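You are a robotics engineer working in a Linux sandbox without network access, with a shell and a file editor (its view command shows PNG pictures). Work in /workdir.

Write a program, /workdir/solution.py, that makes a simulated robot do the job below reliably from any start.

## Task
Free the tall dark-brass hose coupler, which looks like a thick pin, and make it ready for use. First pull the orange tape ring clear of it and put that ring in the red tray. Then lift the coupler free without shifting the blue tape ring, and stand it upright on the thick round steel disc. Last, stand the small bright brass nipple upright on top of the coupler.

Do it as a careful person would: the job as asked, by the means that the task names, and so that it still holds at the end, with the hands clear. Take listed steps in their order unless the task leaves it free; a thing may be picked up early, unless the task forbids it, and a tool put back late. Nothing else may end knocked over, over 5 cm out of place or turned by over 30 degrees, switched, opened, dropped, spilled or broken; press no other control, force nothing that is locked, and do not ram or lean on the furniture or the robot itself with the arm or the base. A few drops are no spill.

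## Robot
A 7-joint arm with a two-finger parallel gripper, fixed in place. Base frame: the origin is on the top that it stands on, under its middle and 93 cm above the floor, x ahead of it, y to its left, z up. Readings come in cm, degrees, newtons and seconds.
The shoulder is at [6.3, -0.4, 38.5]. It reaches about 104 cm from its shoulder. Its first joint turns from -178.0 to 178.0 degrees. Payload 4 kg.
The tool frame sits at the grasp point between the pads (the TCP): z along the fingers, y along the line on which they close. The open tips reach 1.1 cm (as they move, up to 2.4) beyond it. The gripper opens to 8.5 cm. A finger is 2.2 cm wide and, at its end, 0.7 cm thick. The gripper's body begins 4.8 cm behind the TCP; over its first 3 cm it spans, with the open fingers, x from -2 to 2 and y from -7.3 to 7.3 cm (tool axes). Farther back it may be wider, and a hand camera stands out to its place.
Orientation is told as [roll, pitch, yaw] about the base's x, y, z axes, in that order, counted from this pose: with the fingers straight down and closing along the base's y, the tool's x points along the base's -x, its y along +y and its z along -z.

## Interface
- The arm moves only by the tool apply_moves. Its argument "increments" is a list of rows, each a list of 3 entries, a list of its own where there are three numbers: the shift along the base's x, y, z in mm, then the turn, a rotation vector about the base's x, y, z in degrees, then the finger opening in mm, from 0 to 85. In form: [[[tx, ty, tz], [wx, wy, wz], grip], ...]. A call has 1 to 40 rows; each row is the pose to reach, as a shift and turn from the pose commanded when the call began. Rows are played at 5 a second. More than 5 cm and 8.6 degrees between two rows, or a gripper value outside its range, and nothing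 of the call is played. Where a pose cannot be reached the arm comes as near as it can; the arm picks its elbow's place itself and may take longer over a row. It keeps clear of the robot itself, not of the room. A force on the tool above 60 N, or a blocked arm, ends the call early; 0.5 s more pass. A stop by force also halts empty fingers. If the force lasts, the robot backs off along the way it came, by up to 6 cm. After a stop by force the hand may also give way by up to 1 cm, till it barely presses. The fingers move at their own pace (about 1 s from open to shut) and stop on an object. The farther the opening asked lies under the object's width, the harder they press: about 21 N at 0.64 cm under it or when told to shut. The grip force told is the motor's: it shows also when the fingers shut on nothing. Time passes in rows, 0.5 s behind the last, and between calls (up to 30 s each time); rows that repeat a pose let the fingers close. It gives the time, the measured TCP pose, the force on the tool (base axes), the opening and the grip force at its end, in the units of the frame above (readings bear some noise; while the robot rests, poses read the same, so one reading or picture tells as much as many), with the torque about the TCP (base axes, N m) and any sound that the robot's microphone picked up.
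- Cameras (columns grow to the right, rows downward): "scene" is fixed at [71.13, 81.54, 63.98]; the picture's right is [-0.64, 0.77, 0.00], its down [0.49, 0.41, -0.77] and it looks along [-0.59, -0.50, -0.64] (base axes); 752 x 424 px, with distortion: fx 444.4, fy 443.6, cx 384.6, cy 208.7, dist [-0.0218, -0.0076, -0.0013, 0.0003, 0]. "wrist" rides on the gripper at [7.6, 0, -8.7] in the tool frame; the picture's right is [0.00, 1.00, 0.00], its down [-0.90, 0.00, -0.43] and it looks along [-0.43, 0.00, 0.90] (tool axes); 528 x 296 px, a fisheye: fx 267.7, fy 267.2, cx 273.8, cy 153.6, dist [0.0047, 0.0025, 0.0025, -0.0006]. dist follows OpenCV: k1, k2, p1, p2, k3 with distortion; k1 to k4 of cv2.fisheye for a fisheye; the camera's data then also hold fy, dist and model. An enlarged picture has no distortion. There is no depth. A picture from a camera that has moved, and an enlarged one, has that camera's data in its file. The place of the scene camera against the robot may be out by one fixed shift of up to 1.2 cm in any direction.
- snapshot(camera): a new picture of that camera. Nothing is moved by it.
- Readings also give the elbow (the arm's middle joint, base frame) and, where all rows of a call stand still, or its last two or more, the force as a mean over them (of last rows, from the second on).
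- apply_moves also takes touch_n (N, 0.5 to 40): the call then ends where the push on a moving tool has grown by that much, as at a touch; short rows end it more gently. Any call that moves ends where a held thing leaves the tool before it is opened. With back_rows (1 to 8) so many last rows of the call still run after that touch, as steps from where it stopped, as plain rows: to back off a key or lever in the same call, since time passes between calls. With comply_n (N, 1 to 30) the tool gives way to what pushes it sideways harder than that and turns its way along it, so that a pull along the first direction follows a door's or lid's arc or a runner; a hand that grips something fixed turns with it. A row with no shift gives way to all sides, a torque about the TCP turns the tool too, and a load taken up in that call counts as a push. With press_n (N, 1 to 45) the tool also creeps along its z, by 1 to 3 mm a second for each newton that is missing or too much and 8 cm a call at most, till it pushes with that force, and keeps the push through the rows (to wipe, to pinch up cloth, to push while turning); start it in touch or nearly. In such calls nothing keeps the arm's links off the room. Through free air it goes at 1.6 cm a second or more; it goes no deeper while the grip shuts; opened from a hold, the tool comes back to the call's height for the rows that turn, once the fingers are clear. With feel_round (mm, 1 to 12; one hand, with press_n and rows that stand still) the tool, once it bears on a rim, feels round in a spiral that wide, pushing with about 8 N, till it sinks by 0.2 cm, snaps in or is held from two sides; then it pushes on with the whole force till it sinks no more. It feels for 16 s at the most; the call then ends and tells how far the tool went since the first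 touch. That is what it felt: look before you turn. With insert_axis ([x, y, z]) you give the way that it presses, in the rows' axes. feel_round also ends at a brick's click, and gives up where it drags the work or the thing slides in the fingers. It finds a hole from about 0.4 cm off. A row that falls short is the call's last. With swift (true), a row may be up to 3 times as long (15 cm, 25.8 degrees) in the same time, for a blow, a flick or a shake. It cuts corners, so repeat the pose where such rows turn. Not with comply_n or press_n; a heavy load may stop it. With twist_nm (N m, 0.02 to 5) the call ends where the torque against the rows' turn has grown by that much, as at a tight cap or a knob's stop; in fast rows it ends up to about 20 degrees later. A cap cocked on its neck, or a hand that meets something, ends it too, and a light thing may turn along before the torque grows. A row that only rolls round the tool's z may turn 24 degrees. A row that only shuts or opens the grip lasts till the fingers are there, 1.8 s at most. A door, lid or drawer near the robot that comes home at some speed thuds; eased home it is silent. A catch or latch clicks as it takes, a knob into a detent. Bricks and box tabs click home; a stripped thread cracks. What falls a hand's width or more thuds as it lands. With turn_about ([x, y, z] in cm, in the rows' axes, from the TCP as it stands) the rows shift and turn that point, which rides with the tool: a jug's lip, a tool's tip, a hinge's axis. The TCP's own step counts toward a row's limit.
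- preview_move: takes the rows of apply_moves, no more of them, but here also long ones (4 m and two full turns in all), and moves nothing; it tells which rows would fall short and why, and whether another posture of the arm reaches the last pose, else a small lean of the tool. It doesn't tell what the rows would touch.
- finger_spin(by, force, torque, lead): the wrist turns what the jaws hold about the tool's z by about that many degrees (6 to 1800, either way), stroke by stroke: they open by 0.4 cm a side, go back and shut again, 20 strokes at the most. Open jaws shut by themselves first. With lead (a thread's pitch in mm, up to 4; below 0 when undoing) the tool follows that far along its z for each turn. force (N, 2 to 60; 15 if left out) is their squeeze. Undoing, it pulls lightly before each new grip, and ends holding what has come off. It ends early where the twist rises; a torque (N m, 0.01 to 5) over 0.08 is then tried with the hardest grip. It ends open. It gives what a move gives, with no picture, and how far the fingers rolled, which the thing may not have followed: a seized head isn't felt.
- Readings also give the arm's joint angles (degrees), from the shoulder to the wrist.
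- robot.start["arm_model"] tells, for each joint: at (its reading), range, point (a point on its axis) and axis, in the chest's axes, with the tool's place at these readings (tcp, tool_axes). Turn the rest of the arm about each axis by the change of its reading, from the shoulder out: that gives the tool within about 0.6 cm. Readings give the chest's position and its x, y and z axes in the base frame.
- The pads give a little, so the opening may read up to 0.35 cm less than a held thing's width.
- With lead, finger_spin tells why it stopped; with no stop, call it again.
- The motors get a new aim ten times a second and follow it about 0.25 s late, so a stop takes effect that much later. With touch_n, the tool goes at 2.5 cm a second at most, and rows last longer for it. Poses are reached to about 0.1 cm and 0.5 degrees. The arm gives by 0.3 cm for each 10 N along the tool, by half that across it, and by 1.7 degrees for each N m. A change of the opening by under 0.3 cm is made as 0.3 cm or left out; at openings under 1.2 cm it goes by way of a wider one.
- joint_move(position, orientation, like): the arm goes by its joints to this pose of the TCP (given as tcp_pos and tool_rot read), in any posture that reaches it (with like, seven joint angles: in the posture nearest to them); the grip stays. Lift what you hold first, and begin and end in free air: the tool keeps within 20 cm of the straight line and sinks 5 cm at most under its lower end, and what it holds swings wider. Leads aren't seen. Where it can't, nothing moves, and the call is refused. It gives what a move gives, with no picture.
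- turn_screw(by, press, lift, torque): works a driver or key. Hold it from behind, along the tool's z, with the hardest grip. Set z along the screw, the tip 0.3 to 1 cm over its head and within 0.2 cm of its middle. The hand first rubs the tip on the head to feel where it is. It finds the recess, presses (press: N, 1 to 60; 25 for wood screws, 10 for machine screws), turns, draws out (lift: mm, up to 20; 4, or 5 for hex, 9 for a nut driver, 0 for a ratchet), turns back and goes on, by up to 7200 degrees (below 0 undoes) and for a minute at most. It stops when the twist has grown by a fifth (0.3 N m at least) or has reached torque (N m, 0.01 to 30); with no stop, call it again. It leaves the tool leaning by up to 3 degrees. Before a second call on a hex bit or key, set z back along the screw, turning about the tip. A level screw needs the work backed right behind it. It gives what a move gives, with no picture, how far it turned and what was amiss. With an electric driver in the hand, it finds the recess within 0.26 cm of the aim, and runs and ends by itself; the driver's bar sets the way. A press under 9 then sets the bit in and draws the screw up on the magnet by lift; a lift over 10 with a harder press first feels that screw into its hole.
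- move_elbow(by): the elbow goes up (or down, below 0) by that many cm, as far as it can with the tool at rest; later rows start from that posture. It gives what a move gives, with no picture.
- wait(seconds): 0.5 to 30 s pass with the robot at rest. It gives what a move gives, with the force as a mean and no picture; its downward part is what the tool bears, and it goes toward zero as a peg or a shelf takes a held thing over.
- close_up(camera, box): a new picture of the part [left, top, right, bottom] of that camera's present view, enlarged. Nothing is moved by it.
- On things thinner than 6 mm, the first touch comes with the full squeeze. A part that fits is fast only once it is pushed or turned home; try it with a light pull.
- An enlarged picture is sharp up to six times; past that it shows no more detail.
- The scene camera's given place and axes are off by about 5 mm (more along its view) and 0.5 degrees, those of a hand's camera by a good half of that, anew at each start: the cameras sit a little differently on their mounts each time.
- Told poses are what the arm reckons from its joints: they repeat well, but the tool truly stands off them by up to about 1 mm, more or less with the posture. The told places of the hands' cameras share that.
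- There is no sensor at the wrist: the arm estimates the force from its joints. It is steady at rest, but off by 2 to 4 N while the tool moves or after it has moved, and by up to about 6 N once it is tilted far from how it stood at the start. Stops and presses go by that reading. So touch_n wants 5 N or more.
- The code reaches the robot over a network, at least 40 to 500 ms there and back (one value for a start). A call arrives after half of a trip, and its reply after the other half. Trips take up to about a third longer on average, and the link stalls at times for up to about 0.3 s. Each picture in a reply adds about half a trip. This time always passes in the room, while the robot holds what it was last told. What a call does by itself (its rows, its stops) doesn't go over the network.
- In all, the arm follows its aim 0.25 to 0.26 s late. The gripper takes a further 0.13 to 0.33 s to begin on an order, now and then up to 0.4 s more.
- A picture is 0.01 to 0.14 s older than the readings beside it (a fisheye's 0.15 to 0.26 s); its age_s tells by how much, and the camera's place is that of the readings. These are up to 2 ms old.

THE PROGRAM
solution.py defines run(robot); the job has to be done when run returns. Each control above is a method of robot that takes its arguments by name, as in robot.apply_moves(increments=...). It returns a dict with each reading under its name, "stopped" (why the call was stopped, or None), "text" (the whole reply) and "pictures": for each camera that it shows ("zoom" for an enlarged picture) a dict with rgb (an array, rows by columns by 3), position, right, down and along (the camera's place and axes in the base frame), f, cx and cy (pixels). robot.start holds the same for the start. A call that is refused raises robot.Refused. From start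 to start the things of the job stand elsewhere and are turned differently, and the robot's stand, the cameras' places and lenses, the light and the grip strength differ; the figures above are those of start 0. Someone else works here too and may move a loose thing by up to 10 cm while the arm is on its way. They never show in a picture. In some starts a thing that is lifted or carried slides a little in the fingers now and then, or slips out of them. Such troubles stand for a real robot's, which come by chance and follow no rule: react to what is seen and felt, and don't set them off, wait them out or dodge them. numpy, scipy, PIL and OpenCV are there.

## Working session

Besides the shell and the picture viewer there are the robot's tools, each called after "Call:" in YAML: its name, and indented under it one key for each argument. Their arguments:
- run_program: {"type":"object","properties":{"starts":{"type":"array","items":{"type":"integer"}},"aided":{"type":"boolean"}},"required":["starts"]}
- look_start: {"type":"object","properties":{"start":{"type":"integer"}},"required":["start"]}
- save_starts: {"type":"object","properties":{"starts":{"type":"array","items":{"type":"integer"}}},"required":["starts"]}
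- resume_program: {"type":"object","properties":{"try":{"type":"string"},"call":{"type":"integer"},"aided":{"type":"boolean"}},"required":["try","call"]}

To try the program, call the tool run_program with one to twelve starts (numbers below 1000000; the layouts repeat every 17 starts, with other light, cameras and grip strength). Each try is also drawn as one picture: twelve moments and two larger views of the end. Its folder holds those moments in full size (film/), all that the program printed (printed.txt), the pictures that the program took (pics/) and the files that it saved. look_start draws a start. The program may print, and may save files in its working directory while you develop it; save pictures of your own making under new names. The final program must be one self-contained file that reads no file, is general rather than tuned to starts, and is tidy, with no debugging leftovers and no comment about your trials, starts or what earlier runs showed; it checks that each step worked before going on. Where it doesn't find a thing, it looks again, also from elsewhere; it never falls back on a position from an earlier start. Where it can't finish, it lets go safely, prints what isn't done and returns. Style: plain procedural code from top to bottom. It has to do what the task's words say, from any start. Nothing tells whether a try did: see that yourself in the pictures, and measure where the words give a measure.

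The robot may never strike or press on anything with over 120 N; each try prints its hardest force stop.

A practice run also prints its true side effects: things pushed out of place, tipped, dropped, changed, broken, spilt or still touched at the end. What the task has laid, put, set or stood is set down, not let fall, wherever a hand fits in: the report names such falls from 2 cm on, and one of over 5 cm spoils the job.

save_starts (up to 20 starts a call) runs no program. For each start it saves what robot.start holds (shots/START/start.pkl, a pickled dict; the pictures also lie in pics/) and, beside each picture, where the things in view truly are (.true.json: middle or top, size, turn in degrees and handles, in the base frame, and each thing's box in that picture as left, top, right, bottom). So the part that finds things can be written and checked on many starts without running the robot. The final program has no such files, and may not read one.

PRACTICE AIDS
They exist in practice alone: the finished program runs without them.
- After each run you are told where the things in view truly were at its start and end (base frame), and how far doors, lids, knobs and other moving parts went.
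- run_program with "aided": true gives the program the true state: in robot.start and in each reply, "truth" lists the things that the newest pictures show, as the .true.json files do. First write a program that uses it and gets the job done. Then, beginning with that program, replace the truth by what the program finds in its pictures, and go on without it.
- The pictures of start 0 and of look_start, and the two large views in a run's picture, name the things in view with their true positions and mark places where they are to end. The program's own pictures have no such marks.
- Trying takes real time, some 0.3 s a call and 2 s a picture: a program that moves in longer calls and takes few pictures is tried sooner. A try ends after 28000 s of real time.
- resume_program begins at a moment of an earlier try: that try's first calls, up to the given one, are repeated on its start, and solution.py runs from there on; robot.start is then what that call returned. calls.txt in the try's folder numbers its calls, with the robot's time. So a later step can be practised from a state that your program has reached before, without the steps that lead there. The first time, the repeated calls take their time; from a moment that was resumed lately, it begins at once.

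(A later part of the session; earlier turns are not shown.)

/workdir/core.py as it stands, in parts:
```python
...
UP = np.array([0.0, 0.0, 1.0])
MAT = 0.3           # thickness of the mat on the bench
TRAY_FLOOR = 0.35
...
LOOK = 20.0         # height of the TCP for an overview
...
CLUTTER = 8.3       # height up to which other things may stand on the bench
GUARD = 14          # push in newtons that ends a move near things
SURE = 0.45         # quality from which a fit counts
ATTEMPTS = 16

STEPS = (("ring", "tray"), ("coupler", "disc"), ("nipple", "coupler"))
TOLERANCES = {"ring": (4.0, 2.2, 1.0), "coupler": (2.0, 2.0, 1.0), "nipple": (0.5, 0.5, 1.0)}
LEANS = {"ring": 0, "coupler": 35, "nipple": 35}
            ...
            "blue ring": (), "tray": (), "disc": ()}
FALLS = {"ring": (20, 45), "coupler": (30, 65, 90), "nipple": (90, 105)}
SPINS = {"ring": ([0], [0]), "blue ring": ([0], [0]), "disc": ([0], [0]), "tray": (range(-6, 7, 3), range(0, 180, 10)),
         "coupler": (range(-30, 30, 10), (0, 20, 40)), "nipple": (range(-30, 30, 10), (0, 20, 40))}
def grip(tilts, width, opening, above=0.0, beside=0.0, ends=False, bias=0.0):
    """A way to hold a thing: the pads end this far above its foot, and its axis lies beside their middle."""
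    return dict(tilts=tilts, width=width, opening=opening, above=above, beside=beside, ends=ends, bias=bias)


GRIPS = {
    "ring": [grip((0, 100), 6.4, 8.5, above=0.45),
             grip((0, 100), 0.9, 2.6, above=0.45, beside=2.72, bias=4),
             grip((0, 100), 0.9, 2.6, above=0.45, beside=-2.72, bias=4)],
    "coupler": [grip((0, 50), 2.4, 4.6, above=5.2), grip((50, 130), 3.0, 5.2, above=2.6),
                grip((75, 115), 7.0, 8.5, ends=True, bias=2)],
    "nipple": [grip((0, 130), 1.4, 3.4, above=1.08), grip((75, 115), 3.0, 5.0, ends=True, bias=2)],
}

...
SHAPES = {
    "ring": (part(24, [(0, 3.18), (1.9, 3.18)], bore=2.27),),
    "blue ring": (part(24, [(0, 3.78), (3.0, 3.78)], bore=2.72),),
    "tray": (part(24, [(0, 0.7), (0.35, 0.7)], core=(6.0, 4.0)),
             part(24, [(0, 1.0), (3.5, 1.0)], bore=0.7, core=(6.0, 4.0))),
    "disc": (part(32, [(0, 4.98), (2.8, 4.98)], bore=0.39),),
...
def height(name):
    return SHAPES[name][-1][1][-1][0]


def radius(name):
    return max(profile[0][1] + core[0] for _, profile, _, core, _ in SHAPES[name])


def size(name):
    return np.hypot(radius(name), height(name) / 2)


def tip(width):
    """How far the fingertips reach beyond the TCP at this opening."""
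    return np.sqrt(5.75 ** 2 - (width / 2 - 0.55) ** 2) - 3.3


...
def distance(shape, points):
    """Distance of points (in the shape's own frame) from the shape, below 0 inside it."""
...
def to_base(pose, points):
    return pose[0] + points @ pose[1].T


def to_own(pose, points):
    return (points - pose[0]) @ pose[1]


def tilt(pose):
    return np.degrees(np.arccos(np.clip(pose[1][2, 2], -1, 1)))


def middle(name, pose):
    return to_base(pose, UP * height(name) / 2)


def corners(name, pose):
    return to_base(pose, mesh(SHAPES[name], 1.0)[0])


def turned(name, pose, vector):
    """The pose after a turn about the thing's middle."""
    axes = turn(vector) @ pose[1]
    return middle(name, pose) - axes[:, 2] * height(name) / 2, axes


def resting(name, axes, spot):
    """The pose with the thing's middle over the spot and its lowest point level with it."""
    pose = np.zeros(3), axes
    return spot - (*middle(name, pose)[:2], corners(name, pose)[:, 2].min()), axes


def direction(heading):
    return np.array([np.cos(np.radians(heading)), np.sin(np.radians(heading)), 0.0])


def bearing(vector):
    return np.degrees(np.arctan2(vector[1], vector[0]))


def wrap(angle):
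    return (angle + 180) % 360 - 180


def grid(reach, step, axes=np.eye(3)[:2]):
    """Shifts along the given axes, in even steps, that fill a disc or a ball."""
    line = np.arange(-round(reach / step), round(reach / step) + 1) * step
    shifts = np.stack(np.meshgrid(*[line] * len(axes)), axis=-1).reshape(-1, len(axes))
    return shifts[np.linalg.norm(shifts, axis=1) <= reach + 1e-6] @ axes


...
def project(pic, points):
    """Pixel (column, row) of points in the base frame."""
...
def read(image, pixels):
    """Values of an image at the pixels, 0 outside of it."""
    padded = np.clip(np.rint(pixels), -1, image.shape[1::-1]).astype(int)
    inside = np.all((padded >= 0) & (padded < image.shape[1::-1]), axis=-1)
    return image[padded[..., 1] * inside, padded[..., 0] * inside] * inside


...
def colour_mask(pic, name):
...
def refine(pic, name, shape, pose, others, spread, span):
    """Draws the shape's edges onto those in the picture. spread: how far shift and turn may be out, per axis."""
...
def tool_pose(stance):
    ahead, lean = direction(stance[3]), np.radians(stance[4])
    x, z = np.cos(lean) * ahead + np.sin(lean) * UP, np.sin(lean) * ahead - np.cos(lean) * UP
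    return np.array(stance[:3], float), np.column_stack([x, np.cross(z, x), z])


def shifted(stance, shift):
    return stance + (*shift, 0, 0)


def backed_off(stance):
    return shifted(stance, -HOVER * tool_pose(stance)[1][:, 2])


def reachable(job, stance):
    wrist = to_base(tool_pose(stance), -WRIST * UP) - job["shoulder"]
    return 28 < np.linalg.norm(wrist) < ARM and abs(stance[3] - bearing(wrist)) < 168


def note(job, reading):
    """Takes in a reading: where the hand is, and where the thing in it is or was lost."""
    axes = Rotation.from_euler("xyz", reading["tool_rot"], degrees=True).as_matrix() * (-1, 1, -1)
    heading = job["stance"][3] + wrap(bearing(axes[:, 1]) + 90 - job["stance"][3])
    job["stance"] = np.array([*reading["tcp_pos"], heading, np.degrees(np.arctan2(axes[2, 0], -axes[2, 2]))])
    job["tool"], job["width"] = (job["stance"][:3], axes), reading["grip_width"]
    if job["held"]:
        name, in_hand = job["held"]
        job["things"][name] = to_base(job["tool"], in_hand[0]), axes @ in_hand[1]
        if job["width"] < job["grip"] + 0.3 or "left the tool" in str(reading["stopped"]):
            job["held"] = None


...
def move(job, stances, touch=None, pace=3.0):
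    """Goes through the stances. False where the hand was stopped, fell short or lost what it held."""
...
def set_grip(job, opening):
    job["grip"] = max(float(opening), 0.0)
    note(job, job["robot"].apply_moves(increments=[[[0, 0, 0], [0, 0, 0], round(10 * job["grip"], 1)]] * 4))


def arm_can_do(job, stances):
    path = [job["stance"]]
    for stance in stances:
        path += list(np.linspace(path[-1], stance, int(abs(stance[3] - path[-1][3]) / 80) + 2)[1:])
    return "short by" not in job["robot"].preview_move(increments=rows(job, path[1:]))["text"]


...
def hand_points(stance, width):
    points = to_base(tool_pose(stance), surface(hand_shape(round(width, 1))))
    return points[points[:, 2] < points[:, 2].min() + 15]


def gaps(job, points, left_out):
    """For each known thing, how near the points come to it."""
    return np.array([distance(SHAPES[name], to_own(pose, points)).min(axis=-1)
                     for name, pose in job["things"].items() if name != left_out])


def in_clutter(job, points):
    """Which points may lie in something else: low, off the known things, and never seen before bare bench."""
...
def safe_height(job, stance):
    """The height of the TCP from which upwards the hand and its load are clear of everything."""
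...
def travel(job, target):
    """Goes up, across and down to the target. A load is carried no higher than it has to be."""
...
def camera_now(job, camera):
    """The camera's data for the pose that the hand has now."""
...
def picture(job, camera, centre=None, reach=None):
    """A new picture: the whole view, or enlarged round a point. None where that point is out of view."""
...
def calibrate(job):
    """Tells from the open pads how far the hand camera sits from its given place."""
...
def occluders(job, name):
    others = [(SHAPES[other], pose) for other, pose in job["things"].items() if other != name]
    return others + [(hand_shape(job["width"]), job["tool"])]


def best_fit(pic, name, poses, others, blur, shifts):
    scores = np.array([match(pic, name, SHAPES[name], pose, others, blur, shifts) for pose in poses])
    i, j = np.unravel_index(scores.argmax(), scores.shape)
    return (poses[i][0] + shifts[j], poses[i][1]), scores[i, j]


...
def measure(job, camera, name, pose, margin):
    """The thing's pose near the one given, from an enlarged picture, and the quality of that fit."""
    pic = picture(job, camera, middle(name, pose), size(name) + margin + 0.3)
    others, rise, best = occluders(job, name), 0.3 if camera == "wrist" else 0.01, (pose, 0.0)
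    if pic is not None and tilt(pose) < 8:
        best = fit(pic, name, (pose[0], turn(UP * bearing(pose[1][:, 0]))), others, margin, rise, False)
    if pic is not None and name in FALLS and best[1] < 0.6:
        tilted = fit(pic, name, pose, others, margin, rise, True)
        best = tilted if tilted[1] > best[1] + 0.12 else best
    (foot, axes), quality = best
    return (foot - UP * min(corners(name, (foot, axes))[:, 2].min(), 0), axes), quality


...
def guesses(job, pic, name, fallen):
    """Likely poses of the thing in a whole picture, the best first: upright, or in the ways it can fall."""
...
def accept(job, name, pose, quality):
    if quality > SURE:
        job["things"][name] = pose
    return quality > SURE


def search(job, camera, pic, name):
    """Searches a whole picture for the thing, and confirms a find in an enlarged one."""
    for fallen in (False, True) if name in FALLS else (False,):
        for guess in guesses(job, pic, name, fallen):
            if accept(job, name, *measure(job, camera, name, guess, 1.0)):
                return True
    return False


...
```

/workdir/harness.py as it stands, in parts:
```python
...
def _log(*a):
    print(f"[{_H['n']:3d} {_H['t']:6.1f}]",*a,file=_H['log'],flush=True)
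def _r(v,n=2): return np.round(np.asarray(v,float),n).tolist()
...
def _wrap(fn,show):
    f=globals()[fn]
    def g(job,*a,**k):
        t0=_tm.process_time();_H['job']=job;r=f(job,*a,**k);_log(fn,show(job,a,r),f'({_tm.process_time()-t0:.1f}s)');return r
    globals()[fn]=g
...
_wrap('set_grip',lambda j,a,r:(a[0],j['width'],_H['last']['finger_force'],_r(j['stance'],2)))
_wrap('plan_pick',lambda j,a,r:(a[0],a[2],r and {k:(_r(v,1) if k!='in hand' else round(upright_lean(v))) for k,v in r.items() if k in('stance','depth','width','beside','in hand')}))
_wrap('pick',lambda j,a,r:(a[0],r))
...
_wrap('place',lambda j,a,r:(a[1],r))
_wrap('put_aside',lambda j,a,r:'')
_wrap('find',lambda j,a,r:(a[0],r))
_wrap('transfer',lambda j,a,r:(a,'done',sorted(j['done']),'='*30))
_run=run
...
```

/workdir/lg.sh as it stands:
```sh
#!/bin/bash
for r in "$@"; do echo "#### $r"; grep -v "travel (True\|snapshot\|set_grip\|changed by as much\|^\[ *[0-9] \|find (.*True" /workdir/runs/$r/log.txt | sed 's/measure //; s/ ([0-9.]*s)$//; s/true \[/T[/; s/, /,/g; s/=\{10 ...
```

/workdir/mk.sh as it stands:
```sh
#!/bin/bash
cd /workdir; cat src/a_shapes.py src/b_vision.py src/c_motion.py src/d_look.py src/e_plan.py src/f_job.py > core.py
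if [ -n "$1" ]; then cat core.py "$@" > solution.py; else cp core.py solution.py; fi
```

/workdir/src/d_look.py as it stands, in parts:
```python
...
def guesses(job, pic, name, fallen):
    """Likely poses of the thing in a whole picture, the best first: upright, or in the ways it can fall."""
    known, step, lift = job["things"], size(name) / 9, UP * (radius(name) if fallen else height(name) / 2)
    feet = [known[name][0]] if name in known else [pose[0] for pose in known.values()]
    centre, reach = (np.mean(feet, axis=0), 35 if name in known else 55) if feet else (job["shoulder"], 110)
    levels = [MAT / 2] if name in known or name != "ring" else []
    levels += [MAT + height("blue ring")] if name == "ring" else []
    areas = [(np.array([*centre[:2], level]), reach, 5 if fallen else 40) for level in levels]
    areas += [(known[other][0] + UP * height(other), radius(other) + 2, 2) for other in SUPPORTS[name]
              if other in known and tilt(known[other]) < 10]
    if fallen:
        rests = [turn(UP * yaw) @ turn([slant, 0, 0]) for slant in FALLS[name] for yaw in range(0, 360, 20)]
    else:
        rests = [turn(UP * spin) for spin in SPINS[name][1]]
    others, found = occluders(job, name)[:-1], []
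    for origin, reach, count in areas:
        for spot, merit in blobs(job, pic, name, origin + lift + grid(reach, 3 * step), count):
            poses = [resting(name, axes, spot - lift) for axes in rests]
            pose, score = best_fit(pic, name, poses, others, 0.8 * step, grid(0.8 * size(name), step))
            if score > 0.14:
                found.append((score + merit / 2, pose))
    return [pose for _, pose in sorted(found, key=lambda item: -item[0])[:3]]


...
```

```bash
cd /workdir && cut -c1-200 runs/009_start4/log.txt
```

```text
go True [22, 41, 27, 180, 0] j [63, 26, -8, 100, 4, 54, 107] elb [15, 16, 76] 2.3 None
RESET [25, 51, 27, 70, 0] j [80, 40, 19, 76, -13, 66, 10] elb [12, 26, 71] 7.9 None
go True [21, 56, 14, 175, -35] j [99, 57, 13, 79, 30, 53, 63] elb [1, 35, 62] 12.8 None
go True [28, 60, 14, 140, 15] j [57, 58, -12, 65, -5, 54, 80] elb [26, 30, 61] 16.5 None
go True [36, 63, 14, 105, 65] j [12, 87, -62, 87, -29, 7, 117] elb [47, 8, 41] 20.2 None
  elbow [36, 63, 14, 105, 65] j [37, 67, -11, 88, -101, 47, 155] elb [37, 23, 55] 24.0 None
    t: 24.0 tcp_pos: [36.12, 63.16, 14.04] tool_rot: [-0.5, 65.0, -75.7] ft_force: [2.2, -2.2, -1.2] ft_torque: [0.34, -0.03, 0.36] grip_width: 3.08 finge
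go True [33, 56, 20, 65, 25] j [46, 44, -30, 95, -130, -26, 140] elb [27, 20, 69] 27.6 None
  elbow [33, 56, 20, 65, 25] j [56, 41, -13, 96, -156, -20, 160] elb [22, 23, 70] 29.5 None
    t: 29.5 tcp_pos: [32.68, 55.96, 19.95] tool_rot: [0.1, 25.0, -114.9] ft_force: [0.1, -2.0, -0.2] ft_torque: [0.28, -0.15, 0.04] grip_width: 3.08 finge
go True [33, 56, 27, 65, 25] j [48, 37, -26, 91, -150, -32, 157] elb [23, 18, 72] 32.0 None
RESET [25, 51, 27, 70, 0] j [81, 40, 21, 77, -14, 66, 11] elb [11, 27, 71] 41.9 None
go True [22, 56, 14, 175, -35] j [99, 57, 13, 78, 30, 54, 64] elb [1, 35, 61] 46.8 None
go True [28, 60, 14, 120, 15] j [60, 55, -7, 73, -9, 44, 62] elb [24, 29, 63] 50.7 None
go True [36, 63, 14, 65, 65] j [36, 74, -42, 108, -6, -58, 45] elb [39, 23, 51] 54.7 None
  elbow [36, 63, 14, 65, 65] j [56, 63, -11, 109, 0, -56, 11] elb [28, 31, 58] 56.8 None
    t: 56.8 tcp_pos: [36.06, 63.16, 14.0] tool_rot: [0.3, 65.1, -114.3] ft_force: [2.5, -0.8, -1.7] ft_torque: [0.15, -0.11, 0.46] grip_width: 3.08 finger
go True [33, 56, 20, 65, 25] j [68, 40, 6, 96, -12, 19, 12] elb [17, 25, 71] 60.0 None
  elbow [33, 56, 20, 65, 25] j [68, 40, 6, 96, -12, 19, 12] elb [17, 25, 71] 61.0 None
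    t: 61.0 tcp_pos: [32.69, 55.94, 20.0] tool_rot: [0.1, 25.2, -115.1] ft_force: [0.2, -1.5, -1.4] ft_torque: [0.3, -0.06, 0.05] grip_width: 3.08 finger_
go True [33, 56, 27, 65, 25] j [69, 34, 8, 92, -11, 30, 9] elb [15, 22, 73] 63.5 None
RESET [25, 51, 27, 70, 0] j [80, 40, 19, 76, -13, 66, 10] elb [11, 26, 71] 66.1 None
go True [22, 56, 14, -25, -35] j [68, 58, 20, 78, -57, 68, -47] elb [20, 33, 61] 70.8 None
go True [28, 60, 14, 5, 15] j [94, 61, 40, 69, -25, 54, -55] elb [4, 37, 59] 74.3 None
go True [36, 63, 14, 35, 65] j [64, 69, -27, 97, 132, 71, -148] elb [24, 35, 54] 81.5 None
  elbow [36, 63, 14, 35, 65] j [77, 64, -7, 98, 127, 58, -160] elb [15, 37, 57] 83.1 None
    t: 83.1 tcp_pos: [36.04, 63.19, 14.03] tool_rot: [0.0, 65.1, -144.7] ft_force: [1.6, -0.6, -3.0] ft_torque: [0.14, -0.44, 0.39] grip_width: 3.08 finge
go True [33, 56, 20, 65, 25] j [84, 43, 31, 97, 130, -27, -138] elb [10, 29, 69] 86.8 None
  elbow [33, 56, 20, 65, 25] j [79, 41, 23, 96, 140, -24, -146] elb [12, 27, 70] 88.0 None
    t: 88.0 tcp_pos: [32.72, 55.95, 19.96] tool_rot: [0.2, 25.0, -115.1] ft_force: [0.5, -1.5, -1.3] ft_torque: [0.24, -0.06, 0.21] grip_width: 3.08 finge
go True [33, 56, 27, 65, 25] j [84, 36, 32, 93, 144, -34, -151] elb [9, 25, 72] 90.5 None
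RESET [25, 51, 27, 70, 0] j [80, 40, 18, 76, -12, 66, 10] elb [11, 26, 71] 101.2 None
go True [22, 56, 14, 205, -35] j [102, 50, 17, 100, 48, 26, 70] elb [0, 32, 65] 106.9 None
  elbow [22, 56, 14, 205, -35] j [95, 49, 6, 99, 60, 31, 61] elb [4, 32, 66] 108.3 None
    t: 108.3 tcp_pos: [21.53, 55.77, 13.98] tool_rot: [-0.4, -35.1, 25.2] ft_force: [-0.9, -1.6, -1.6] ft_torque: [0.35, -0.34, 0.16] grip_width: 3.08 fin
go True [28, 60, 14, 145, 15] j [52, 61, -23, 63, 6, 56, 78] elb [29, 29, 59] 112.4 None
  elbow [28, 60, 14, 145, 15] j [55, 60, -17, 64, 0, 56, 82] elb [27, 29, 60] 113.5 None
    t: 113.5 tcp_pos: [28.34, 59.9, 14.0] tool_rot: [0.1, 14.9, -35.1] ft_force: [0.8, -1.2, -0.9] ft_torque: [0.24, 0.01, 0.14] grip_width: 3.08 finger_f
go True [36, 63, 14, 85, 65] j [13, 94, -70, 102, -10, -30, 97] elb [47, 8, 36] 117.6 None
  elbow [36, 63, 14, 85, 65] j [44, 64, -11, 103, 37, -48, 0] elb [34, 26, 57] 121.9 None
    t: 121.9 tcp_pos: [36.07, 63.21, 13.99] tool_rot: [0.1, 65.2, -94.7] ft_force: [2.2, -2.4, -0.4] ft_torque: [0.22, -0.01, 0.46] grip_width: 3.08 finge
go True [33, 56, 20, 65, 25] j [60, 40, -7, 96, 13, 19, -11] elb [20, 23, 71] 125.1 None
  elbow [33, 56, 20, 65, 25] j [60, 40, -7, 96, 13, 19, -11] elb [20, 23, 71] 126.0 None
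    t: 126.0 tcp_pos: [32.7, 55.87, 19.96] tool_rot: [0.2, 25.2, -115.1] ft_force: [0.7, -1.3, -1.5] ft_torque: [0.34, -0.05, 0.25] grip_width: 3.08 finge
go True [33, 56, 27, 65, 25] j [58, 34, -10, 92, 11, 30, -9] elb [19, 20, 73] 128.5 None
RESET [25, 51, 27, 70, 0] j [80, 40, 20, 76, -14, 66, 11] elb [11, 26, 71] 131.1 None
go False [22, 55, 15, 93, -32] j [79, 84, 16, 9, -6, 118, 18] elb [14, 41, 43] 134.4 None
go True [28, 60, 14, 80, 23] j [69, 49, 4, 90, -21, 20, 31] elb [18, 29, 66] 138.1 None
go True [36, 63, 14, 65, 80] j [43, 79, -29, 108, 10, -79, 30] elb [37, 28, 47] 141.8 None
  elbow [36, 63, 14, 65, 80] j [56, 74, -10, 108, 4, -81, 10] elb [29, 33, 50] 143.4 None
    t: 143.4 tcp_pos: [36.07, 63.14, 14.05] tool_rot: [1.5, 80.0, -113.3] ft_force: [2.2, -2.3, -0.9] ft_torque: [0.15, -0.24, 0.58] grip_width: 3.08 fing
go True [33, 56, 20, 65, 25] j [68, 40, 6, 96, -13, 19, 12] elb [17, 25, 71] 147.2 None
  elbow [33, 56, 20, 65, 25] j [68, 40, 6, 96, -13, 19, 12] elb [17, 25, 71] 148.1 None
    t: 148.1 tcp_pos: [32.66, 55.97, 19.96] tool_rot: [0.3, 25.2, -114.8] ft_force: [1.0, -0.4, -1.0] ft_torque: [0.11, 0.1, 0.04] grip_width: 3.08 finger
```

```bash
cd /workdir && cat t6.py; grep -h "measure scene" runs/007*/log.txt runs/008*/log.txt | grep -v "NO " | awk '{for(i=1;i<=NF;i++) if($i=="scene") print $(i+1), $(i+2)}' | sort | uniq -c | awk '{printf "%s %s x%s; ", $2,$3,$1}'
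```

```text
from dv import *
import time,sys
N={'ring':'orange insul','blue ring':'blue insul','tray':'red sorting','disc':'flange','coupler':'coupler','nipple':'nipple'}
class Rb: pass
def mkjob(i):
    st=pickle.load(open(f'shots/{i}/start.pkl','rb'));rb=Rb();rb.start=st
    sh=np.array(st['chest position'])+st['arm_model']['point'][1]@np.array(st['chest axes'])
    job={"robot": rb, "shoulder": sh, "stance": np.array([0, 0, 0, K.bearing(st['tcp_pos']-sh)+st['joint angles'][6], 0]), "grip": 8.5,
           "held": None, "things": {}, "views": [], "done": set(), "camera error": np.zeros(3)}
    K.note(job,st);job['first tool']=job['tool']
    T=json.load(open(f'shots/{i}/pics/000_scene.true.json'))['things']
    truth={n:[t for t in T if k in t['name']][0] for n,k in N.items()}
    return job,{n:(np.array([*t['centre'][:2],t['foot_top_z'][0]]),K.turn(K.UP*t['yaw'])) for n,t in truth.items()}
if __name__=='__main__':
  bf=K.best_fit;S=[]
  def bf2(*a):
    r=bf(*a);S.append(r[1]);return r
  K.best_fit=bf2
  for i in range(17):
    job,T=mkjob(i);pic=dict(job['robot'].start['pictures']['scene'],cache={});out=f'{i:2d} ';t0=time.time()
    for n in ("tray", "ring", "disc", "nipple"):
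        S.clear();G=K.guesses(job,pic,n,False);e=[np.linalg.norm(g[0]-T[n][0]) for g in G];sc=sorted(S)[::-1]+[0,0]
        k=[j for j in range(len(e)) if e[j]<3]
        if k: job['things'][n]=G[k[0]]
        out+=f'{n[:4]} '+(f'#{k[0]} {e[k[0]]:.1f}' if k else 'MISS  ')+f' {sc[0]:.2f}/{sc[1]:.2f} | '
    print(out,round(time.time()-t0,1))
disc q=0.62 x1; disc q=0.79 x1; disc q=0.84 x1; disc q=0.85 x2; disc q=0.87 x1; nipple q=0.61 x1; nipple q=0.65 x1; nipple q=0.67 x1; nipple q=0.71 x1; nipple q=0.75 x2; nipple q=0.78 x1; ring q=0.57 x1; ring q=0.58 x1; ring q=0.62 x1; ring q=0.72 x1; ring q=0.74 x1; ring q=0.78 x1; ring q=0.81 x2; tray q=0.87 x1; tray q=0.91 x2; tray q=0.93 x4; tray q=0.94 x1; 
```

```bash
cd /workdir && cp -r src src_v1 && python3 - <<'EOF'
import re
def sub(f,a,b,n=1):
    s=open(f).read()
    assert s.count(a)>=1,(f,a)
    assert n!=1 or s.count(a)==1,(f,a,s.count(a))
    open(f,'w').write(s.replace(a,b))
A,B,C,D,E,F=['src/'+x for x in 'a_shapes.py b_vision.py c_motion.py d_look.py e_plan.py f_job.py'.split()]

sub(A,'''SURE = 0.45         # quality from which a fit counts
ATTEMPTS = 16
''','''SURE = 0.45         # quality from which a fit counts
CLEAR = 0.72        # quality from which no better fit is sought
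ATTEMPTS = 24
''')
sub(A,'''FALLS = {"ring": (20, 45), "coupler": (30, 65, 90), "nipple": (90, 105)}''',
      '''FALLS = {"ring": (20, 45, 70, 90), "coupler": (30, 65, 90), "nipple": (90, 105, 180)}''')
sub(A,'''    "ring": [grip((0, 100), 6.4, 8.5, above=0.45),
             grip((0, 100), 0.9, 2.6, above=0.45, beside=2.72, bias=4),
             grip((0, 100), 0.9, 2.6, above=0.45, beside=-2.72, bias=4)],
    "coupler": [grip((0, 50), 2.4, 4.6, above=5.2), grip((50, 130), 3.0, 5.2, above=2.6),
                grip((75, 115), 7.0, 8.5, ends=True, bias=2)],
    "nipple": [grip((0, 130), 1.4, 3.4, above=1.08), grip((75, 115), 3.0, 5.0, ends=True, bias=2)],
''','''    "ring": [grip((0, 120), 6.4, 8.5, above=0.45),
             grip((0, 120), 0.9, 2.6, above=0.45, beside=2.72, bias=4),
             grip((0, 120), 0.9, 2.6, above=0.45, beside=-2.72, bias=4)],
    "coupler": [grip((0, 50), 2.4, 4.6, above=5.2),
                grip((50, 130), 3.0, 5.2, above=2.6),
                grip((75, 115), 7.0, 8.5, ends=True, bias=2)],
    "nipple": [grip((0, 130), 1.4, 3.4, above=1.08),
               grip((130, 180), 2.1, 4.0, above=0.5),
               grip((75, 115), 3.0, 5.0, ends=True, bias=2)],
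''')
sub(A,'''def middle(name, pose):''','''def standing(pose):
    """Whether the thing's axis is plumb, either way up."""
    return not 8 < tilt(pose) < 172


def middle(name, pose):''')

# motion
sub(C,'''    job["tool"], job["width"] = (job["stance"][:3], axes), reading["grip_width"]
    if job["held"]:
        name, in_hand = job["held"]
        job["things"][name] = to_base(job["tool"], in_hand[0]), axes @ in_hand[1]
        if job["width"] < job["grip"] + 0.3 or "left the tool" in str(reading["stopped"]):
            job["held"] = None
''','''    job["tool"], job["width"], job["joints"] = (job["stance"][:3], axes), reading["grip_width"], reading["joint angles"]
    if job["held"]:
        name, in_hand = job["held"]
        pose = to_base(job["tool"], in_hand[0]), axes @ in_hand[1]
        if job["width"] < job["grip"] + 0.3 or "left the tool" in str(reading["stopped"]):
            job["held"], pose = None, resting(name, pose[1], middle(name, pose) * (1, 1, 0) + MAT * UP)
        job["things"][name] = pose
''')
sub(C,'''def arm_can_do(job, stances):''','''def rest(job):
    note(job, job["robot"].wait(seconds=0.5))


def straighten(job):
    """Brings the empty arm back to its plain posture where the elbow or the wrist has swung far round."""
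    if abs(job["joints"][2]) > 50 or abs(job["joints"][4]) > 90:
        outward = bearing(job["stance"][:3] - job["shoulder"])
        stance = np.array([*(job["shoulder"] + 50 * direction(outward))[:2], 32, outward, 0])
        if move(job, [shifted(job["stance"], (stance[2] - job["stance"][2]) * UP)], GUARD) or job["stance"][2] > 26:
            angles = Rotation.from_matrix(tool_pose(stance)[1] * (-1, 1, -1)).as_euler("xyz", degrees=True)
            reply = job["robot"].joint_move(position=stance[:3].tolist(), orientation=angles.tolist(),
                                            like=[outward, 30, 0, 90, 0, 60, 0])
            job["stance"] = stance
            note(job, reply)


def arm_can_do(job, stances):''')

# looking
sub(D,'''    if pic is not None and tilt(pose) < 8:''','''    if pic is not None and tilt(pose) < 8:''')
sub(D,'''    (foot, axes), quality = best
    return (foot - UP * min(corners(name, (foot, axes))[:, 2].min(), 0), axes), quality
''','''    pose, quality = best
    if name == "ring" and pose[1][:, 2] @ ((job["shoulder"] - pose[0]) * (0.2, 0.2, 1)) < 0:
        pose = turned(name, pose, 180 * pose[1][:, 0])
    return (pose[0] - UP * min(corners(name, pose)[:, 2].min(), 0), pose[1]), quality
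''')
s=open(D).read()
i=s.index('def search(job')
s=s[:i]+'''def candidates(job, camera, name):
    """Where the thing may be, each with a margin: its last known place, then the guesses from a new picture."""
    if camera == "wrist" and name in job["things"]:
        yield job["things"][name], 2.5
    pic = picture(job, camera)
    for fallen in (False, True) if name in FALLS else (False,):
        for pose in guesses(job, pic, name, fallen):
            yield pose, 1.0


def search(job, camera, name):
    """Searches the camera's present view for the thing."""
    best = None, 0.0
    for pose, margin in candidates(job, camera, name):
        best = max(best, measure(job, camera, name, pose, margin), key=lambda found: found[1])
        if best[1] > (CLEAR if camera == "wrist" else SURE):
            break
    return accept(job, name, *best)


def track(job, name, margin):
    """Measures the thing with the hand camera near its last known place."""
    return accept(job, name, *measure(job, "wrist", name, job["things"][name], margin))


def look_at(job, point, swing=0):
    """Brings the hand camera over the point and keeps its picture."""
    heading = bearing(point - job["shoulder"]) + swing
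    for lean in (25, 35, 45, 10, 55):
        setback = 6 + 30 * np.tan(np.radians(lean - 25))
        stance = np.array([*(point - setback * direction(heading))[:2], LOOK, heading, lean])
        if reachable(job, stance) and np.linalg.norm((stance[:3] - job["shoulder"])[:2]) > 30:
            if not travel(job, stance):
                return False
            rest(job)
            job["views"].append(picture(job, "wrist"))
            return True
    return False


def spot_from_above(job, name, point, swing=0):
    return look_at(job, point, swing) and search(job, "wrist", name)


def find(job, name):
    """Finds the thing with the hand camera: where it was, where the scene camera shows it, or round about."""
    known = job["things"]
    last = known.get(name)
    for swing in (0, 50, -50):
        if last and spot_from_above(job, name, last[0], swing):
            return True
        known.pop(name, None)
        if search(job, "scene", name) and spot_from_above(job, name, known[name][0], swing):
            return True
        known.pop(name, None)
        if last:
            known[name] = last
    view = camera_now(job, "scene")
    aim = view["position"] - view["along"] * view["position"][2] / view["along"][2]
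    outward = bearing(np.mean([pose[0] for pose in known.values()] or [aim], axis=0) - job["shoulder"])
    return any(spot_from_above(job, name, job["shoulder"] + reach * direction(outward + swing))
               for swing in (0, -22, 22) for reach in (52, 74))

'''
open(D,'w').write(s)
EOF
cat > src/e_plan.py <<'EOF'

# ---------------------------------------------------------------- choosing grips

def cost_of(option):
    return option[0]


def awkwardness(job, name, stance, width, opening):
    """How close the hand comes to anything at this stance and on its way there. Infinite where it can't be."""
    if not (reachable(job, stance) and reachable(job, backed_off(stance))):
        return np.inf
    points = np.vstack([hand_points(stance, width), hand_points(stance, opening),
                        hand_points(backed_off(stance), opening)])
    room = np.append(gaps(job, points, name), points[:, 2].min())
    if room.min() < 0.15:
        return np.inf
    return 2 * np.sum(np.maximum(1.5 - room, 0) ** 2) + np.sum(CLUTTER - points[in_clutter(job, points), 2]) / 40


def upright_lean(grasp):
    """The lean of the hand at which the thing in it stands upright."""
    x, _, z = grasp["in hand"][1][:, 2]
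    return np.degrees(np.arctan2(x, -z))


def goal_spot(job, goal):
    return job["things"][goal][0] + UP * (TRAY_FLOOR if goal == "tray" else height(goal))


def placing(name, grasp, heading, lean, spot):
    """The stance in which the held thing rests on the spot."""
    axes = tool_pose([0, 0, 0, heading, lean])[1]
    foot = resting(name, axes @ grasp["in hand"][1], spot)[0]
    return np.array([*(foot - axes @ grasp["in hand"][0]), heading, lean])


def plan_place(job, name, grasp, lean, spots, present):
    """The best stance to set the thing on one of the spots, with its cost, for a hand now at the present heading.
    A thing that is laid on its side should leave room for the grip that will stand it up."""
    best = np.inf, None
    for spot in spots:
        outward = bearing(spot - job["shoulder"])
        headings = outward + np.arange(-150, 151, 10)
        biases = np.abs(headings - present) / 90 + np.abs(headings - outward) * (1 / 150 + max(lean - 35, 0) / 1000)
        for bias, heading in sorted(zip(biases, headings)):
            if bias >= best[0]:
                break
            stance = placing(name, grasp, heading, lean, spot)
            cost = bias + awkwardness(job, name, stance, grasp["width"], grasp["opening"])
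            axis = tool_pose(stance)[1] @ grasp["in hand"][1][:, 2]
            if cost < best[0] and axis[2] < 0.7:
                regrasp = np.array([*(spot + 3 * UP), outward + wrap(bearing(axis) - outward), -35])
                cost += min(awkwardness(job, name, regrasp, GRIPS[name][1]["width"], GRIPS[name][1]["opening"]), 12)
            best = min(best, (cost, stance), key=cost_of)
    return best


def taking(name, pose, grasp, heading, lean):
    """The stance in which the grasp takes the thing, and the pose that the thing then has in the hand."""
    axes = tool_pose([0, 0, 0, heading, lean])[1]
    x, _, z = pose[1][:, 2] @ axes
    if grasp["ends"]:
        along, aside = height(name) / 2, -0.015 * lean
    else:
        along, aside = grasp["above"] + 1.1 * abs(x) - grasp["depth"] * z, 0.0
    position = to_base(pose, along * UP) - axes @ (aside, grasp["beside"], tip(grasp["width"]) - grasp["depth"])
    return np.array([*position, heading, lean]), (to_own((position, axes), pose[0]), axes.T @ pose[1])


def grasps(job, name):
    """All ways to take the thing as it stands or lies."""
    pose = job["things"][name]
    outward = bearing(pose[0] - job["shoulder"])
    for kind in GRIPS[name]:
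        if not kind["tilts"][0] <= tilt(pose) <= kind["tilts"][1]:
            continue
        sides = bearing(pose[1][:, 2]) - outward + 90 * kind["ends"] + np.array([0, 180])
        for swing in np.arange(-150, 151, 15) if standing(pose) else wrap(sides):
            for lean in range(-40, 61, 5):
                for depth in (1.0, 0.6, 0.3):
                    grasp = dict(kind, depth=depth, bias=kind["bias"] + abs(swing) / 90 + 4 * (1 - depth))
                    grasp["stance"], grasp["in hand"] = taking(name, pose, grasp, outward + swing, lean)
                    if reachable(job, grasp["stance"]):
                        yield grasp


def free_spots(job, name):
    """A few places on the bare mat with room for the thing."""
    foot = job["things"][name][0]
    spots = foot * (1, 1, 0) + MAT * UP + grid(35, 1.0)
    spots = spots[np.abs(np.linalg.norm((spots - job["shoulder"])[:, :2], axis=1) - 56) < 12]
    around = grid(size(name) + 3, 0.7)
    bare = np.any([read(colour_mask(view, "mat"), project(view, spots[:, None] + around))
                   for view in job["views"][-4:]], axis=0)
    nearness = size(name) + 3.5 - np.linalg.norm(around, axis=1)
    merit = -(~bare * nearness ** 2).mean(axis=1) - 0.002 * np.linalg.norm(spots - foot, axis=1)
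    merit[gaps(job, spots[:, None] + UP, name).min(axis=0) < size(name) + 1] = -np.inf
    chosen = []
    while len(chosen) < 3 and merit.max(initial=-np.inf) > -1.5:
        chosen.append(spots[merit.argmax()])
        merit[np.linalg.norm(spots - chosen[-1], axis=1) < 3] = -np.inf
    return chosen


def final_leans(grasp, slant):
    """The leans within the hand's range at which the held thing is tilted by the slant."""
    if grasp["ends"]:
        return [grasp["stance"][4]] if slant else []
    return [lean for lean in {wrap(upright_lean(grasp) + side * slant) for side in (1, -1)} if -45 <= lean <= 78]


def plan_pick(job, name, spots, slant):
    """The best grasp with which the thing can also be set on one of the spots, tilted by the slant."""
    pose, possible, plans = job["things"][name], [], []
    options = [(grasp["bias"] + abs(lean - (20 if slant else LEANS[name])) / 12, dict(grasp, lean=lean))
               for grasp in grasps(job, name) for lean in final_leans(grasp, slant)]
    for bias, grasp in sorted(options, key=cost_of):
        if len(possible) == 200:
            break
        if distance(SHAPES[name], to_own(pose, hand_points(grasp["stance"], grasp["opening"]))).min() > 0.3:
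            cost = bias + awkwardness(job, name, grasp["stance"], grasp["width"], grasp["opening"])
            possible += [(cost, grasp)] if np.isfinite(cost) else []
    for cost, grasp in sorted(possible, key=cost_of)[:40]:
        if len(plans) < 6:
            more, final = plan_place(job, name, grasp, grasp["lean"], spots, grasp["stance"][3])
            plans += [(cost + more, final, grasp)] if np.isfinite(more) else []
    for _, final, grasp in sorted(plans, key=cost_of):
        stance = grasp["stance"]
        if arm_can_do(job, [backed_off(stance), stance, shifted(stance, 6 * UP), shifted(final, 3 * UP), final]):
            return grasp
    return None

EOF
cat > src/f_job.py <<'EOF'

# ---------------------------------------------------------------- the job

def let_go(job, opening):
    job["held"] = None
    set_grip(job, opening)
    move(job, [backed_off(job["stance"])], GUARD)
    rest(job)


def pick(job, name, grasp):
    """Takes the thing, after a last look at it from close by."""
    planned = middle(name, job["things"][name])
    set_grip(job, grasp["opening"])
    if not travel(job, backed_off(grasp["stance"])):
        return False
    rest(job)
    if not track(job, name, 1.2) or np.linalg.norm(middle(name, job["things"][name]) - planned) > 1.2:
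        return False
    pose, (heading, lean) = job["things"][name], grasp["stance"][3:]
    if not standing(pose):
        heading += wrap(2 * (bearing(pose[1][:, 2]) + 90 * grasp["ends"] - heading)) / 2
    stance = taking(name, pose, grasp, heading, lean)[0]
    if not move(job, [backed_off(stance), stance], 9, pace=0.5):
        if np.linalg.norm(job["stance"][:3] - stance[:3]) > 0.5:
            let_go(job, grasp["opening"])
            return False
        move(job, [shifted(job["stance"], 0.2 * UP)])
    set_grip(job, grasp["width"] - 1.2)
    job["done"].discard(name)
    if not -0.8 < job["width"] - grasp["width"] < 1.1:
        let_go(job, grasp["opening"])
        return False
    centred = to_own(job["tool"], middle(name, pose)) * (1, 0, 1) + (0, grasp["beside"], 0)
    axes = job["tool"][1].T @ pose[1]
    grasp["in hand"] = centred - axes[:, 2] * height(name) / 2, axes
    job["held"] = name, grasp["in hand"]
    return True


def check_hold(job, grasp):
    """Measures how the thing sits in the fingers, as it may have slid."""
    name, axes = job["held"][0], job["tool"][1]
    pose = job["things"][name]
    pic, others = picture(job, "wrist", middle(name, pose), size(name) + 0.8), occluders(job, name)
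    if pic is None:
        return
    shifts = grid(0.9, 0.1, axes.T[[0, 2]])
    for vectors in (np.outer(SPINS[name][0], pose[1][:, 2]), np.outer(range(-18, 19, 6), axes[:, 1])):
        pose = best_fit(pic, name, [turned(name, pose, vector) for vector in vectors], others, 0.08, shifts)[0]
    pose, quality = refine(pic, name, SHAPES[name], pose, others, [0.3] * 3 + [3.0] * 3, 0.2)
    if accept(job, name, pose, quality):
        grasp["in hand"] = to_own(job["tool"], pose[0]), axes.T @ pose[1]
        job["held"] = name, grasp["in hand"]


def lower(job, stance):
    """Carries the held thing over the stance and lowers it until it bears on something at about that height."""
    if not travel(job, shifted(stance, UP)):
        return False
    for _ in range(4):
        before = job["stance"][2]
        if move(job, [shifted(stance, -0.8 * UP)], 6, pace=0.2) or not job["held"]:
            return False
        if job["stance"][2] - stance[2] < 0.35 or before - job["stance"][2] < 0.1:
            return job["stance"][2] - stance[2] < 0.9
    return False


def place(job, grasp, goal):
    """Carries the held thing to its goal, looks at both again from close by, and sets it down upright."""
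    name = job["held"][0]
    for _ in range(5):
        spot = goal_spot(job, goal)
        stance = plan_place(job, name, grasp, upright_lean(grasp), [spot], job["stance"][3])[1]
        if stance is None or not job["held"]:
            return False
        waiting = np.array([*(stance[:3] - 3.5 * direction(stance[3])), stance[3], np.clip(stance[4], 0, 45)])
        waiting[2] = max(stance[2] + 1.5, safe_height(job, waiting), safe_height(job, stance))
        if not travel(job, waiting):
            continue
        rest(job)
        if not (search(job, "wrist", goal) or find(job, goal)) or tilt(job["things"][goal]) > 10:
            return False
        if job["held"] and np.linalg.norm(goal_spot(job, goal) - spot) < 1.5:
            check_hold(job, grasp)
            if lower(job, placing(name, grasp, stance[3], upright_lean(grasp), goal_spot(job, goal))):
                return True
    return False


def put_aside(job, grasp, lean):
    """Lowers the held thing onto a free part of the mat, else back where it was taken from, else straight down."""
    name = job["held"][0]
    aside = plan_place(job, name, grasp, lean, free_spots(job, name), job["stance"][3])[1]
    if not any(job["held"] and lower(job, stance) for stance in (aside, grasp["stance"]) if stance is not None):
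        set_down(job)


def set_down(job):
    if job["held"]:
        lowest = corners(job["held"][0], job["things"][job["held"][0]])[:, 2].min()
        move(job, [shifted(job["stance"], -(lowest + 0.3) * UP)], 6, pace=0.3)


def in_place(job, name, goal):
    known = job["things"]
    if name not in known or goal not in known:
        return False
    offset = to_own((goal_spot(job, goal), known[goal][1]), known[name][0])
    return tilt(known[name]) < 10 and np.all(np.abs(offset) < TOLERANCES[name])


def transfer(job, name, goal):
    """One attempt at a step; False where none can be made. A thing that can't go straight to its goal
    from where it lies is first stood or laid on the mat."""
    straighten(job)
    if not (find(job, goal) and find(job, name)) or tilt(job["things"][goal]) > 10:
        return False
    known = job["things"]
    for other in [other for other in known if other not in (name, goal)]:
        if np.linalg.norm(known[other][0] - known[name][0]) < radius(other) + 6:
            search(job, "wrist", other)
    grasp = direct = plan_pick(job, name, [goal_spot(job, goal)], 0)
    if not direct:
        spots = free_spots(job, name)
        grasp = plan_pick(job, name, spots, 0) or plan_pick(job, name, spots, min(tilt(known[name]), 100))
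    if grasp and pick(job, name, grasp):
        placed = direct and place(job, grasp, goal)
        if job["held"] and not placed:
            put_aside(job, grasp, grasp["stance"][4] if direct else grasp["lean"])
        let_go(job, grasp["opening"])
        if placed and (track(job, name, 1.0) or find(job, name)) and in_place(job, name, goal):
            job["done"].add(name)
    return grasp is not None


def undone(job):
    return [(name, goal) for name, goal in STEPS if not (name in job["done"] and in_place(job, name, goal))]


def survey(job):
    """Finds the things. The coupler and the blue ring are taken to be under the orange ring until they are seen."""
    calibrated = calibrate(job)
    for name in ("tray", "ring", "disc", "nipple"):
        search(job, "scene", name)
    if not find(job, "ring"):
        return False
    if not calibrated:
        calibrate(job)
    foot, axes = job["things"]["ring"]
    job["things"]["coupler"] = job["things"]["blue ring"] = foot - height("blue ring") * UP, axes
    return True


def inspect(job):
    """Looks once more at all that was set down."""
    for names in (("coupler", "nipple", "disc"), ("ring", "tray")):
        looking = look_at(job, job["things"][names[0]][0])
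        for name in names:
            if not (looking and search(job, "wrist", name) or find(job, name)):
                job["done"].discard(name)


def work(job):
    """Attempts the first step that isn't done until all are, or until three attempts in a row can't be made."""
    dead_ends = 0
    for _ in range(ATTEMPTS):
        dead_ends = 0 if transfer(job, *undone(job)[0]) else dead_ends + 1
        if not undone(job):
            inspect(job)
        if not undone(job) or dead_ends == 3:
            return


def run(robot):
    start = robot.start
    shoulder = np.array(start["chest position"]) + start["arm_model"]["point"][1] @ np.array(start["chest axes"])
    heading = bearing(start["tcp_pos"] - shoulder) + start["joint angles"][6]
    job = {"robot": robot, "shoulder": shoulder, "stance": np.array([0, 0, 0, heading, 0]), "grip": 8.5,
           "held": None, "things": {}, "views": [], "done": set(), "camera error": np.zeros(3)}
    note(job, start)
    job["first tool"] = job["tool"]
    try:
        if survey(job):
            work(job)
    except robot.Refused as refusal:
        print(f"The robot refused a call: {refusal}")
        if job["held"]:
            set_down(job)
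            let_go(job, min(job["width"] + 2, 8.5))
    move(job, [shifted(job["stance"], max(LOOK + 5 - job["stance"][2], 0) * UP)], GUARD)
    for name, goal in undone(job):
        print(f"Not done: the {name} is not set down on the {goal}.")
EOF
python3 - <<'EOF'
s=open('/workdir/harness.py').read()
s=s.replace("(a[0],a[2],r and {k:(_r(v,1) if k!='in hand' else round(upright_lean(v))) for k,v in r.items() if k in('stance','depth','width','beside','in hand')})","(a[0],len(a[1]),round(a[2]),r and {k:_r(v,1) for k,v in r.items() if k in('stance','depth','width','beside','lean')})")
s=s.replace("(a,'done',sorted(j['done']),'='*30)","(a,r,'done',sorted(j['done']),'='*30)")
s=s.replace("_wrap('put_aside',lambda j,a,r:'')","_wrap('put_aside',lambda j,a,r:'')\n_wrap('straighten',lambda j,a,r:_r(j['joints'],0))")
open('/workdir/harness.py','w').write(s)
EOF
sed -i 's/"travel (True\\|snapshot/"travel (True\\|straighten\\|snapshot/' lg.sh; ./mk.sh harness.py; python3 -c "import core"; python3 -m pyflakes core.py 2>&1 | head; python3 t6.py | cut -c1-140
```

```text
python3.13: No module named pyflakes
 0 tray #0 1.3 0.63/0.52 | ring #0 1.9 0.60/0.17 | disc #0 1.0 0.68/0.20 | nipp #0 0.8 0.33/0.28 |  3.2
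 1 tray #0 1.4 0.59/0.35 | ring #0 1.4 0.66/0.30 | disc #0 1.5 0.58/0.33 | nipp #0 1.6 0.24/0.14 |  3.5
 2 tray #0 1.5 0.66/0.30 | ring #0 0.8 0.70/0.14 | disc #0 1.3 0.69/0.43 | nipp #0 1.1 0.54/0.42 |  3.1
 3 tray #0 0.5 0.61/0.34 | ring #0 0.6 0.66/0.47 | disc #0 0.5 0.68/0.22 | nipp #0 1.0 0.36/0.20 |  3.6
 4 tray #0 0.4 0.51/0.32 | ring #0 1.0 0.57/0.36 | disc #0 0.7 0.54/0.52 | nipp #0 0.5 0.29/0.20 |  3.5
 5 tray #0 1.5 0.59/0.44 | ring #0 1.6 0.59/0.31 | disc #0 1.5 0.55/0.40 | nipp #0 1.8 0.27/0.16 |  3.4
 6 tray #0 2.8 0.59/0.38 | ring #0 2.0 0.57/0.23 | disc #0 2.0 0.61/0.27 | nipp #0 1.4 0.25/0.13 |  4.9
 7 tray #0 1.5 0.65/0.42 | ring #0 1.1 0.73/0.42 | disc #0 1.1 0.68/0.25 | nipp #0 0.9 0.54/0.11 |  4.1
 8 tray #0 2.1 0.59/0.31 | ring #0 1.6 0.71/0.05 | disc #0 1.2 0.69/0.20 | nipp #0 0.9 0.50/0.21 |  3.6
 9 tray #0 0.4 0.62/0.33 | ring #0 0.3 0.71/0.23 | disc #0 0.9 0.64/0.29 | nipp #0 0.9 0.34/0.20 |  3.6
10 tray #0 1.5 0.62/0.41 | ring #0 0.8 0.48/0.12 | disc #0 0.8 0.70/0.40 | nipp #0 0.6 0.35/0.25 |  4.2
11 tray #0 1.6 0.58/0.39 | ring #0 1.3 0.50/0.15 | disc #0 1.0 0.67/0.20 | nipp #0 0.8 0.33/0.21 |  3.3
12 tray #0 1.5 0.61/0.41 | ring #0 1.1 0.69/0.39 | disc #0 0.8 0.67/0.24 | nipp #0 0.5 0.41/0.19 |  3.2
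13 tray #0 1.3 0.67/0.36 | ring #0 0.9 0.58/0.03 | disc #0 1.3 0.59/0.39 | nipp #1 2.4 0.27/0.27 |  4.5
14 tray #0 1.0 0.55/0.30 | ring #0 0.8 0.61/0.10 | disc #0 1.0 0.61/0.27 | nipp #0 1.4 0.24/0.22 |  3.9
15 tray #0 0.3 0.61/0.32 | ring #0 0.2 0.67/0.14 | disc #0 1.1 0.63/0.25 | nipp #0 1.4 0.45/0.21 |  2.9
16 tray #0 1.2 0.70/0.32 | ring #0 1.4 0.68/0.43 | disc #0 1.3 0.64/0.35 | nipp #0 1.3 0.41/0.30 |  3.3
```

```bash
cd /workdir && python3 - <<'EOF'
f='src/d_look.py';s=open(f).read()
a='''    levels = [MAT / 2] if name in known or name != "ring" else []
'''
b='''    levels = [MAT / 2] if name != "ring" or "blue ring" in known else []
'''
assert a in s;open(f,'w').write(s.replace(a,b))
EOF
cat > drop.py <<'EOF'


# ================================================================ development: drop things on purpose
_D={}
_place2=place
def place(job,grasp,goal):
    if not _D:
        _D['rng']=np.random.default_rng(int(job['robot'].start['pictures']['scene']['rgb'].sum()))
        _D['todo']=list(_DROP)
    name=job['held'][0];rng=_D['rng']
    if name in _D['todo'] and tilt(job['things'][name])<10:
        _D['todo'].remove(name)
        a,b=job['things'][name][0],job['things'][goal][0]
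        for k in range(200):
            f=rng.uniform(*{'ring':(0.25,0.9),'coupler':(0.1,0.7),'nipple':(0.0,0.7)}[name])
            st=job['stance'].copy();st[:2]+=(f*(b-a))[:2]+(rng.normal(0,1.5,2) if name!='ring' else 0)
            if name!='ring': st[4]+=rng.uniform(25,42)
            st[3]+=rng.uniform(-60,60)
            st[2]=safe_height(job,st)+0.2
            if reachable(job,st) and reachable(job,(st+job['stance'])/2): break
        if travel(job,st):
            _log('DROP',name,_r(st));set_grip(job,grasp['opening']+1 if name!='ring' else 8.5)
            rest(job)
        return False
    return _place2(job,grasp,goal)
EOF
echo "_DROP=['nipple']" >> drop.py; ./mk.sh harness.py drop.py
```

```text
(no output)
```

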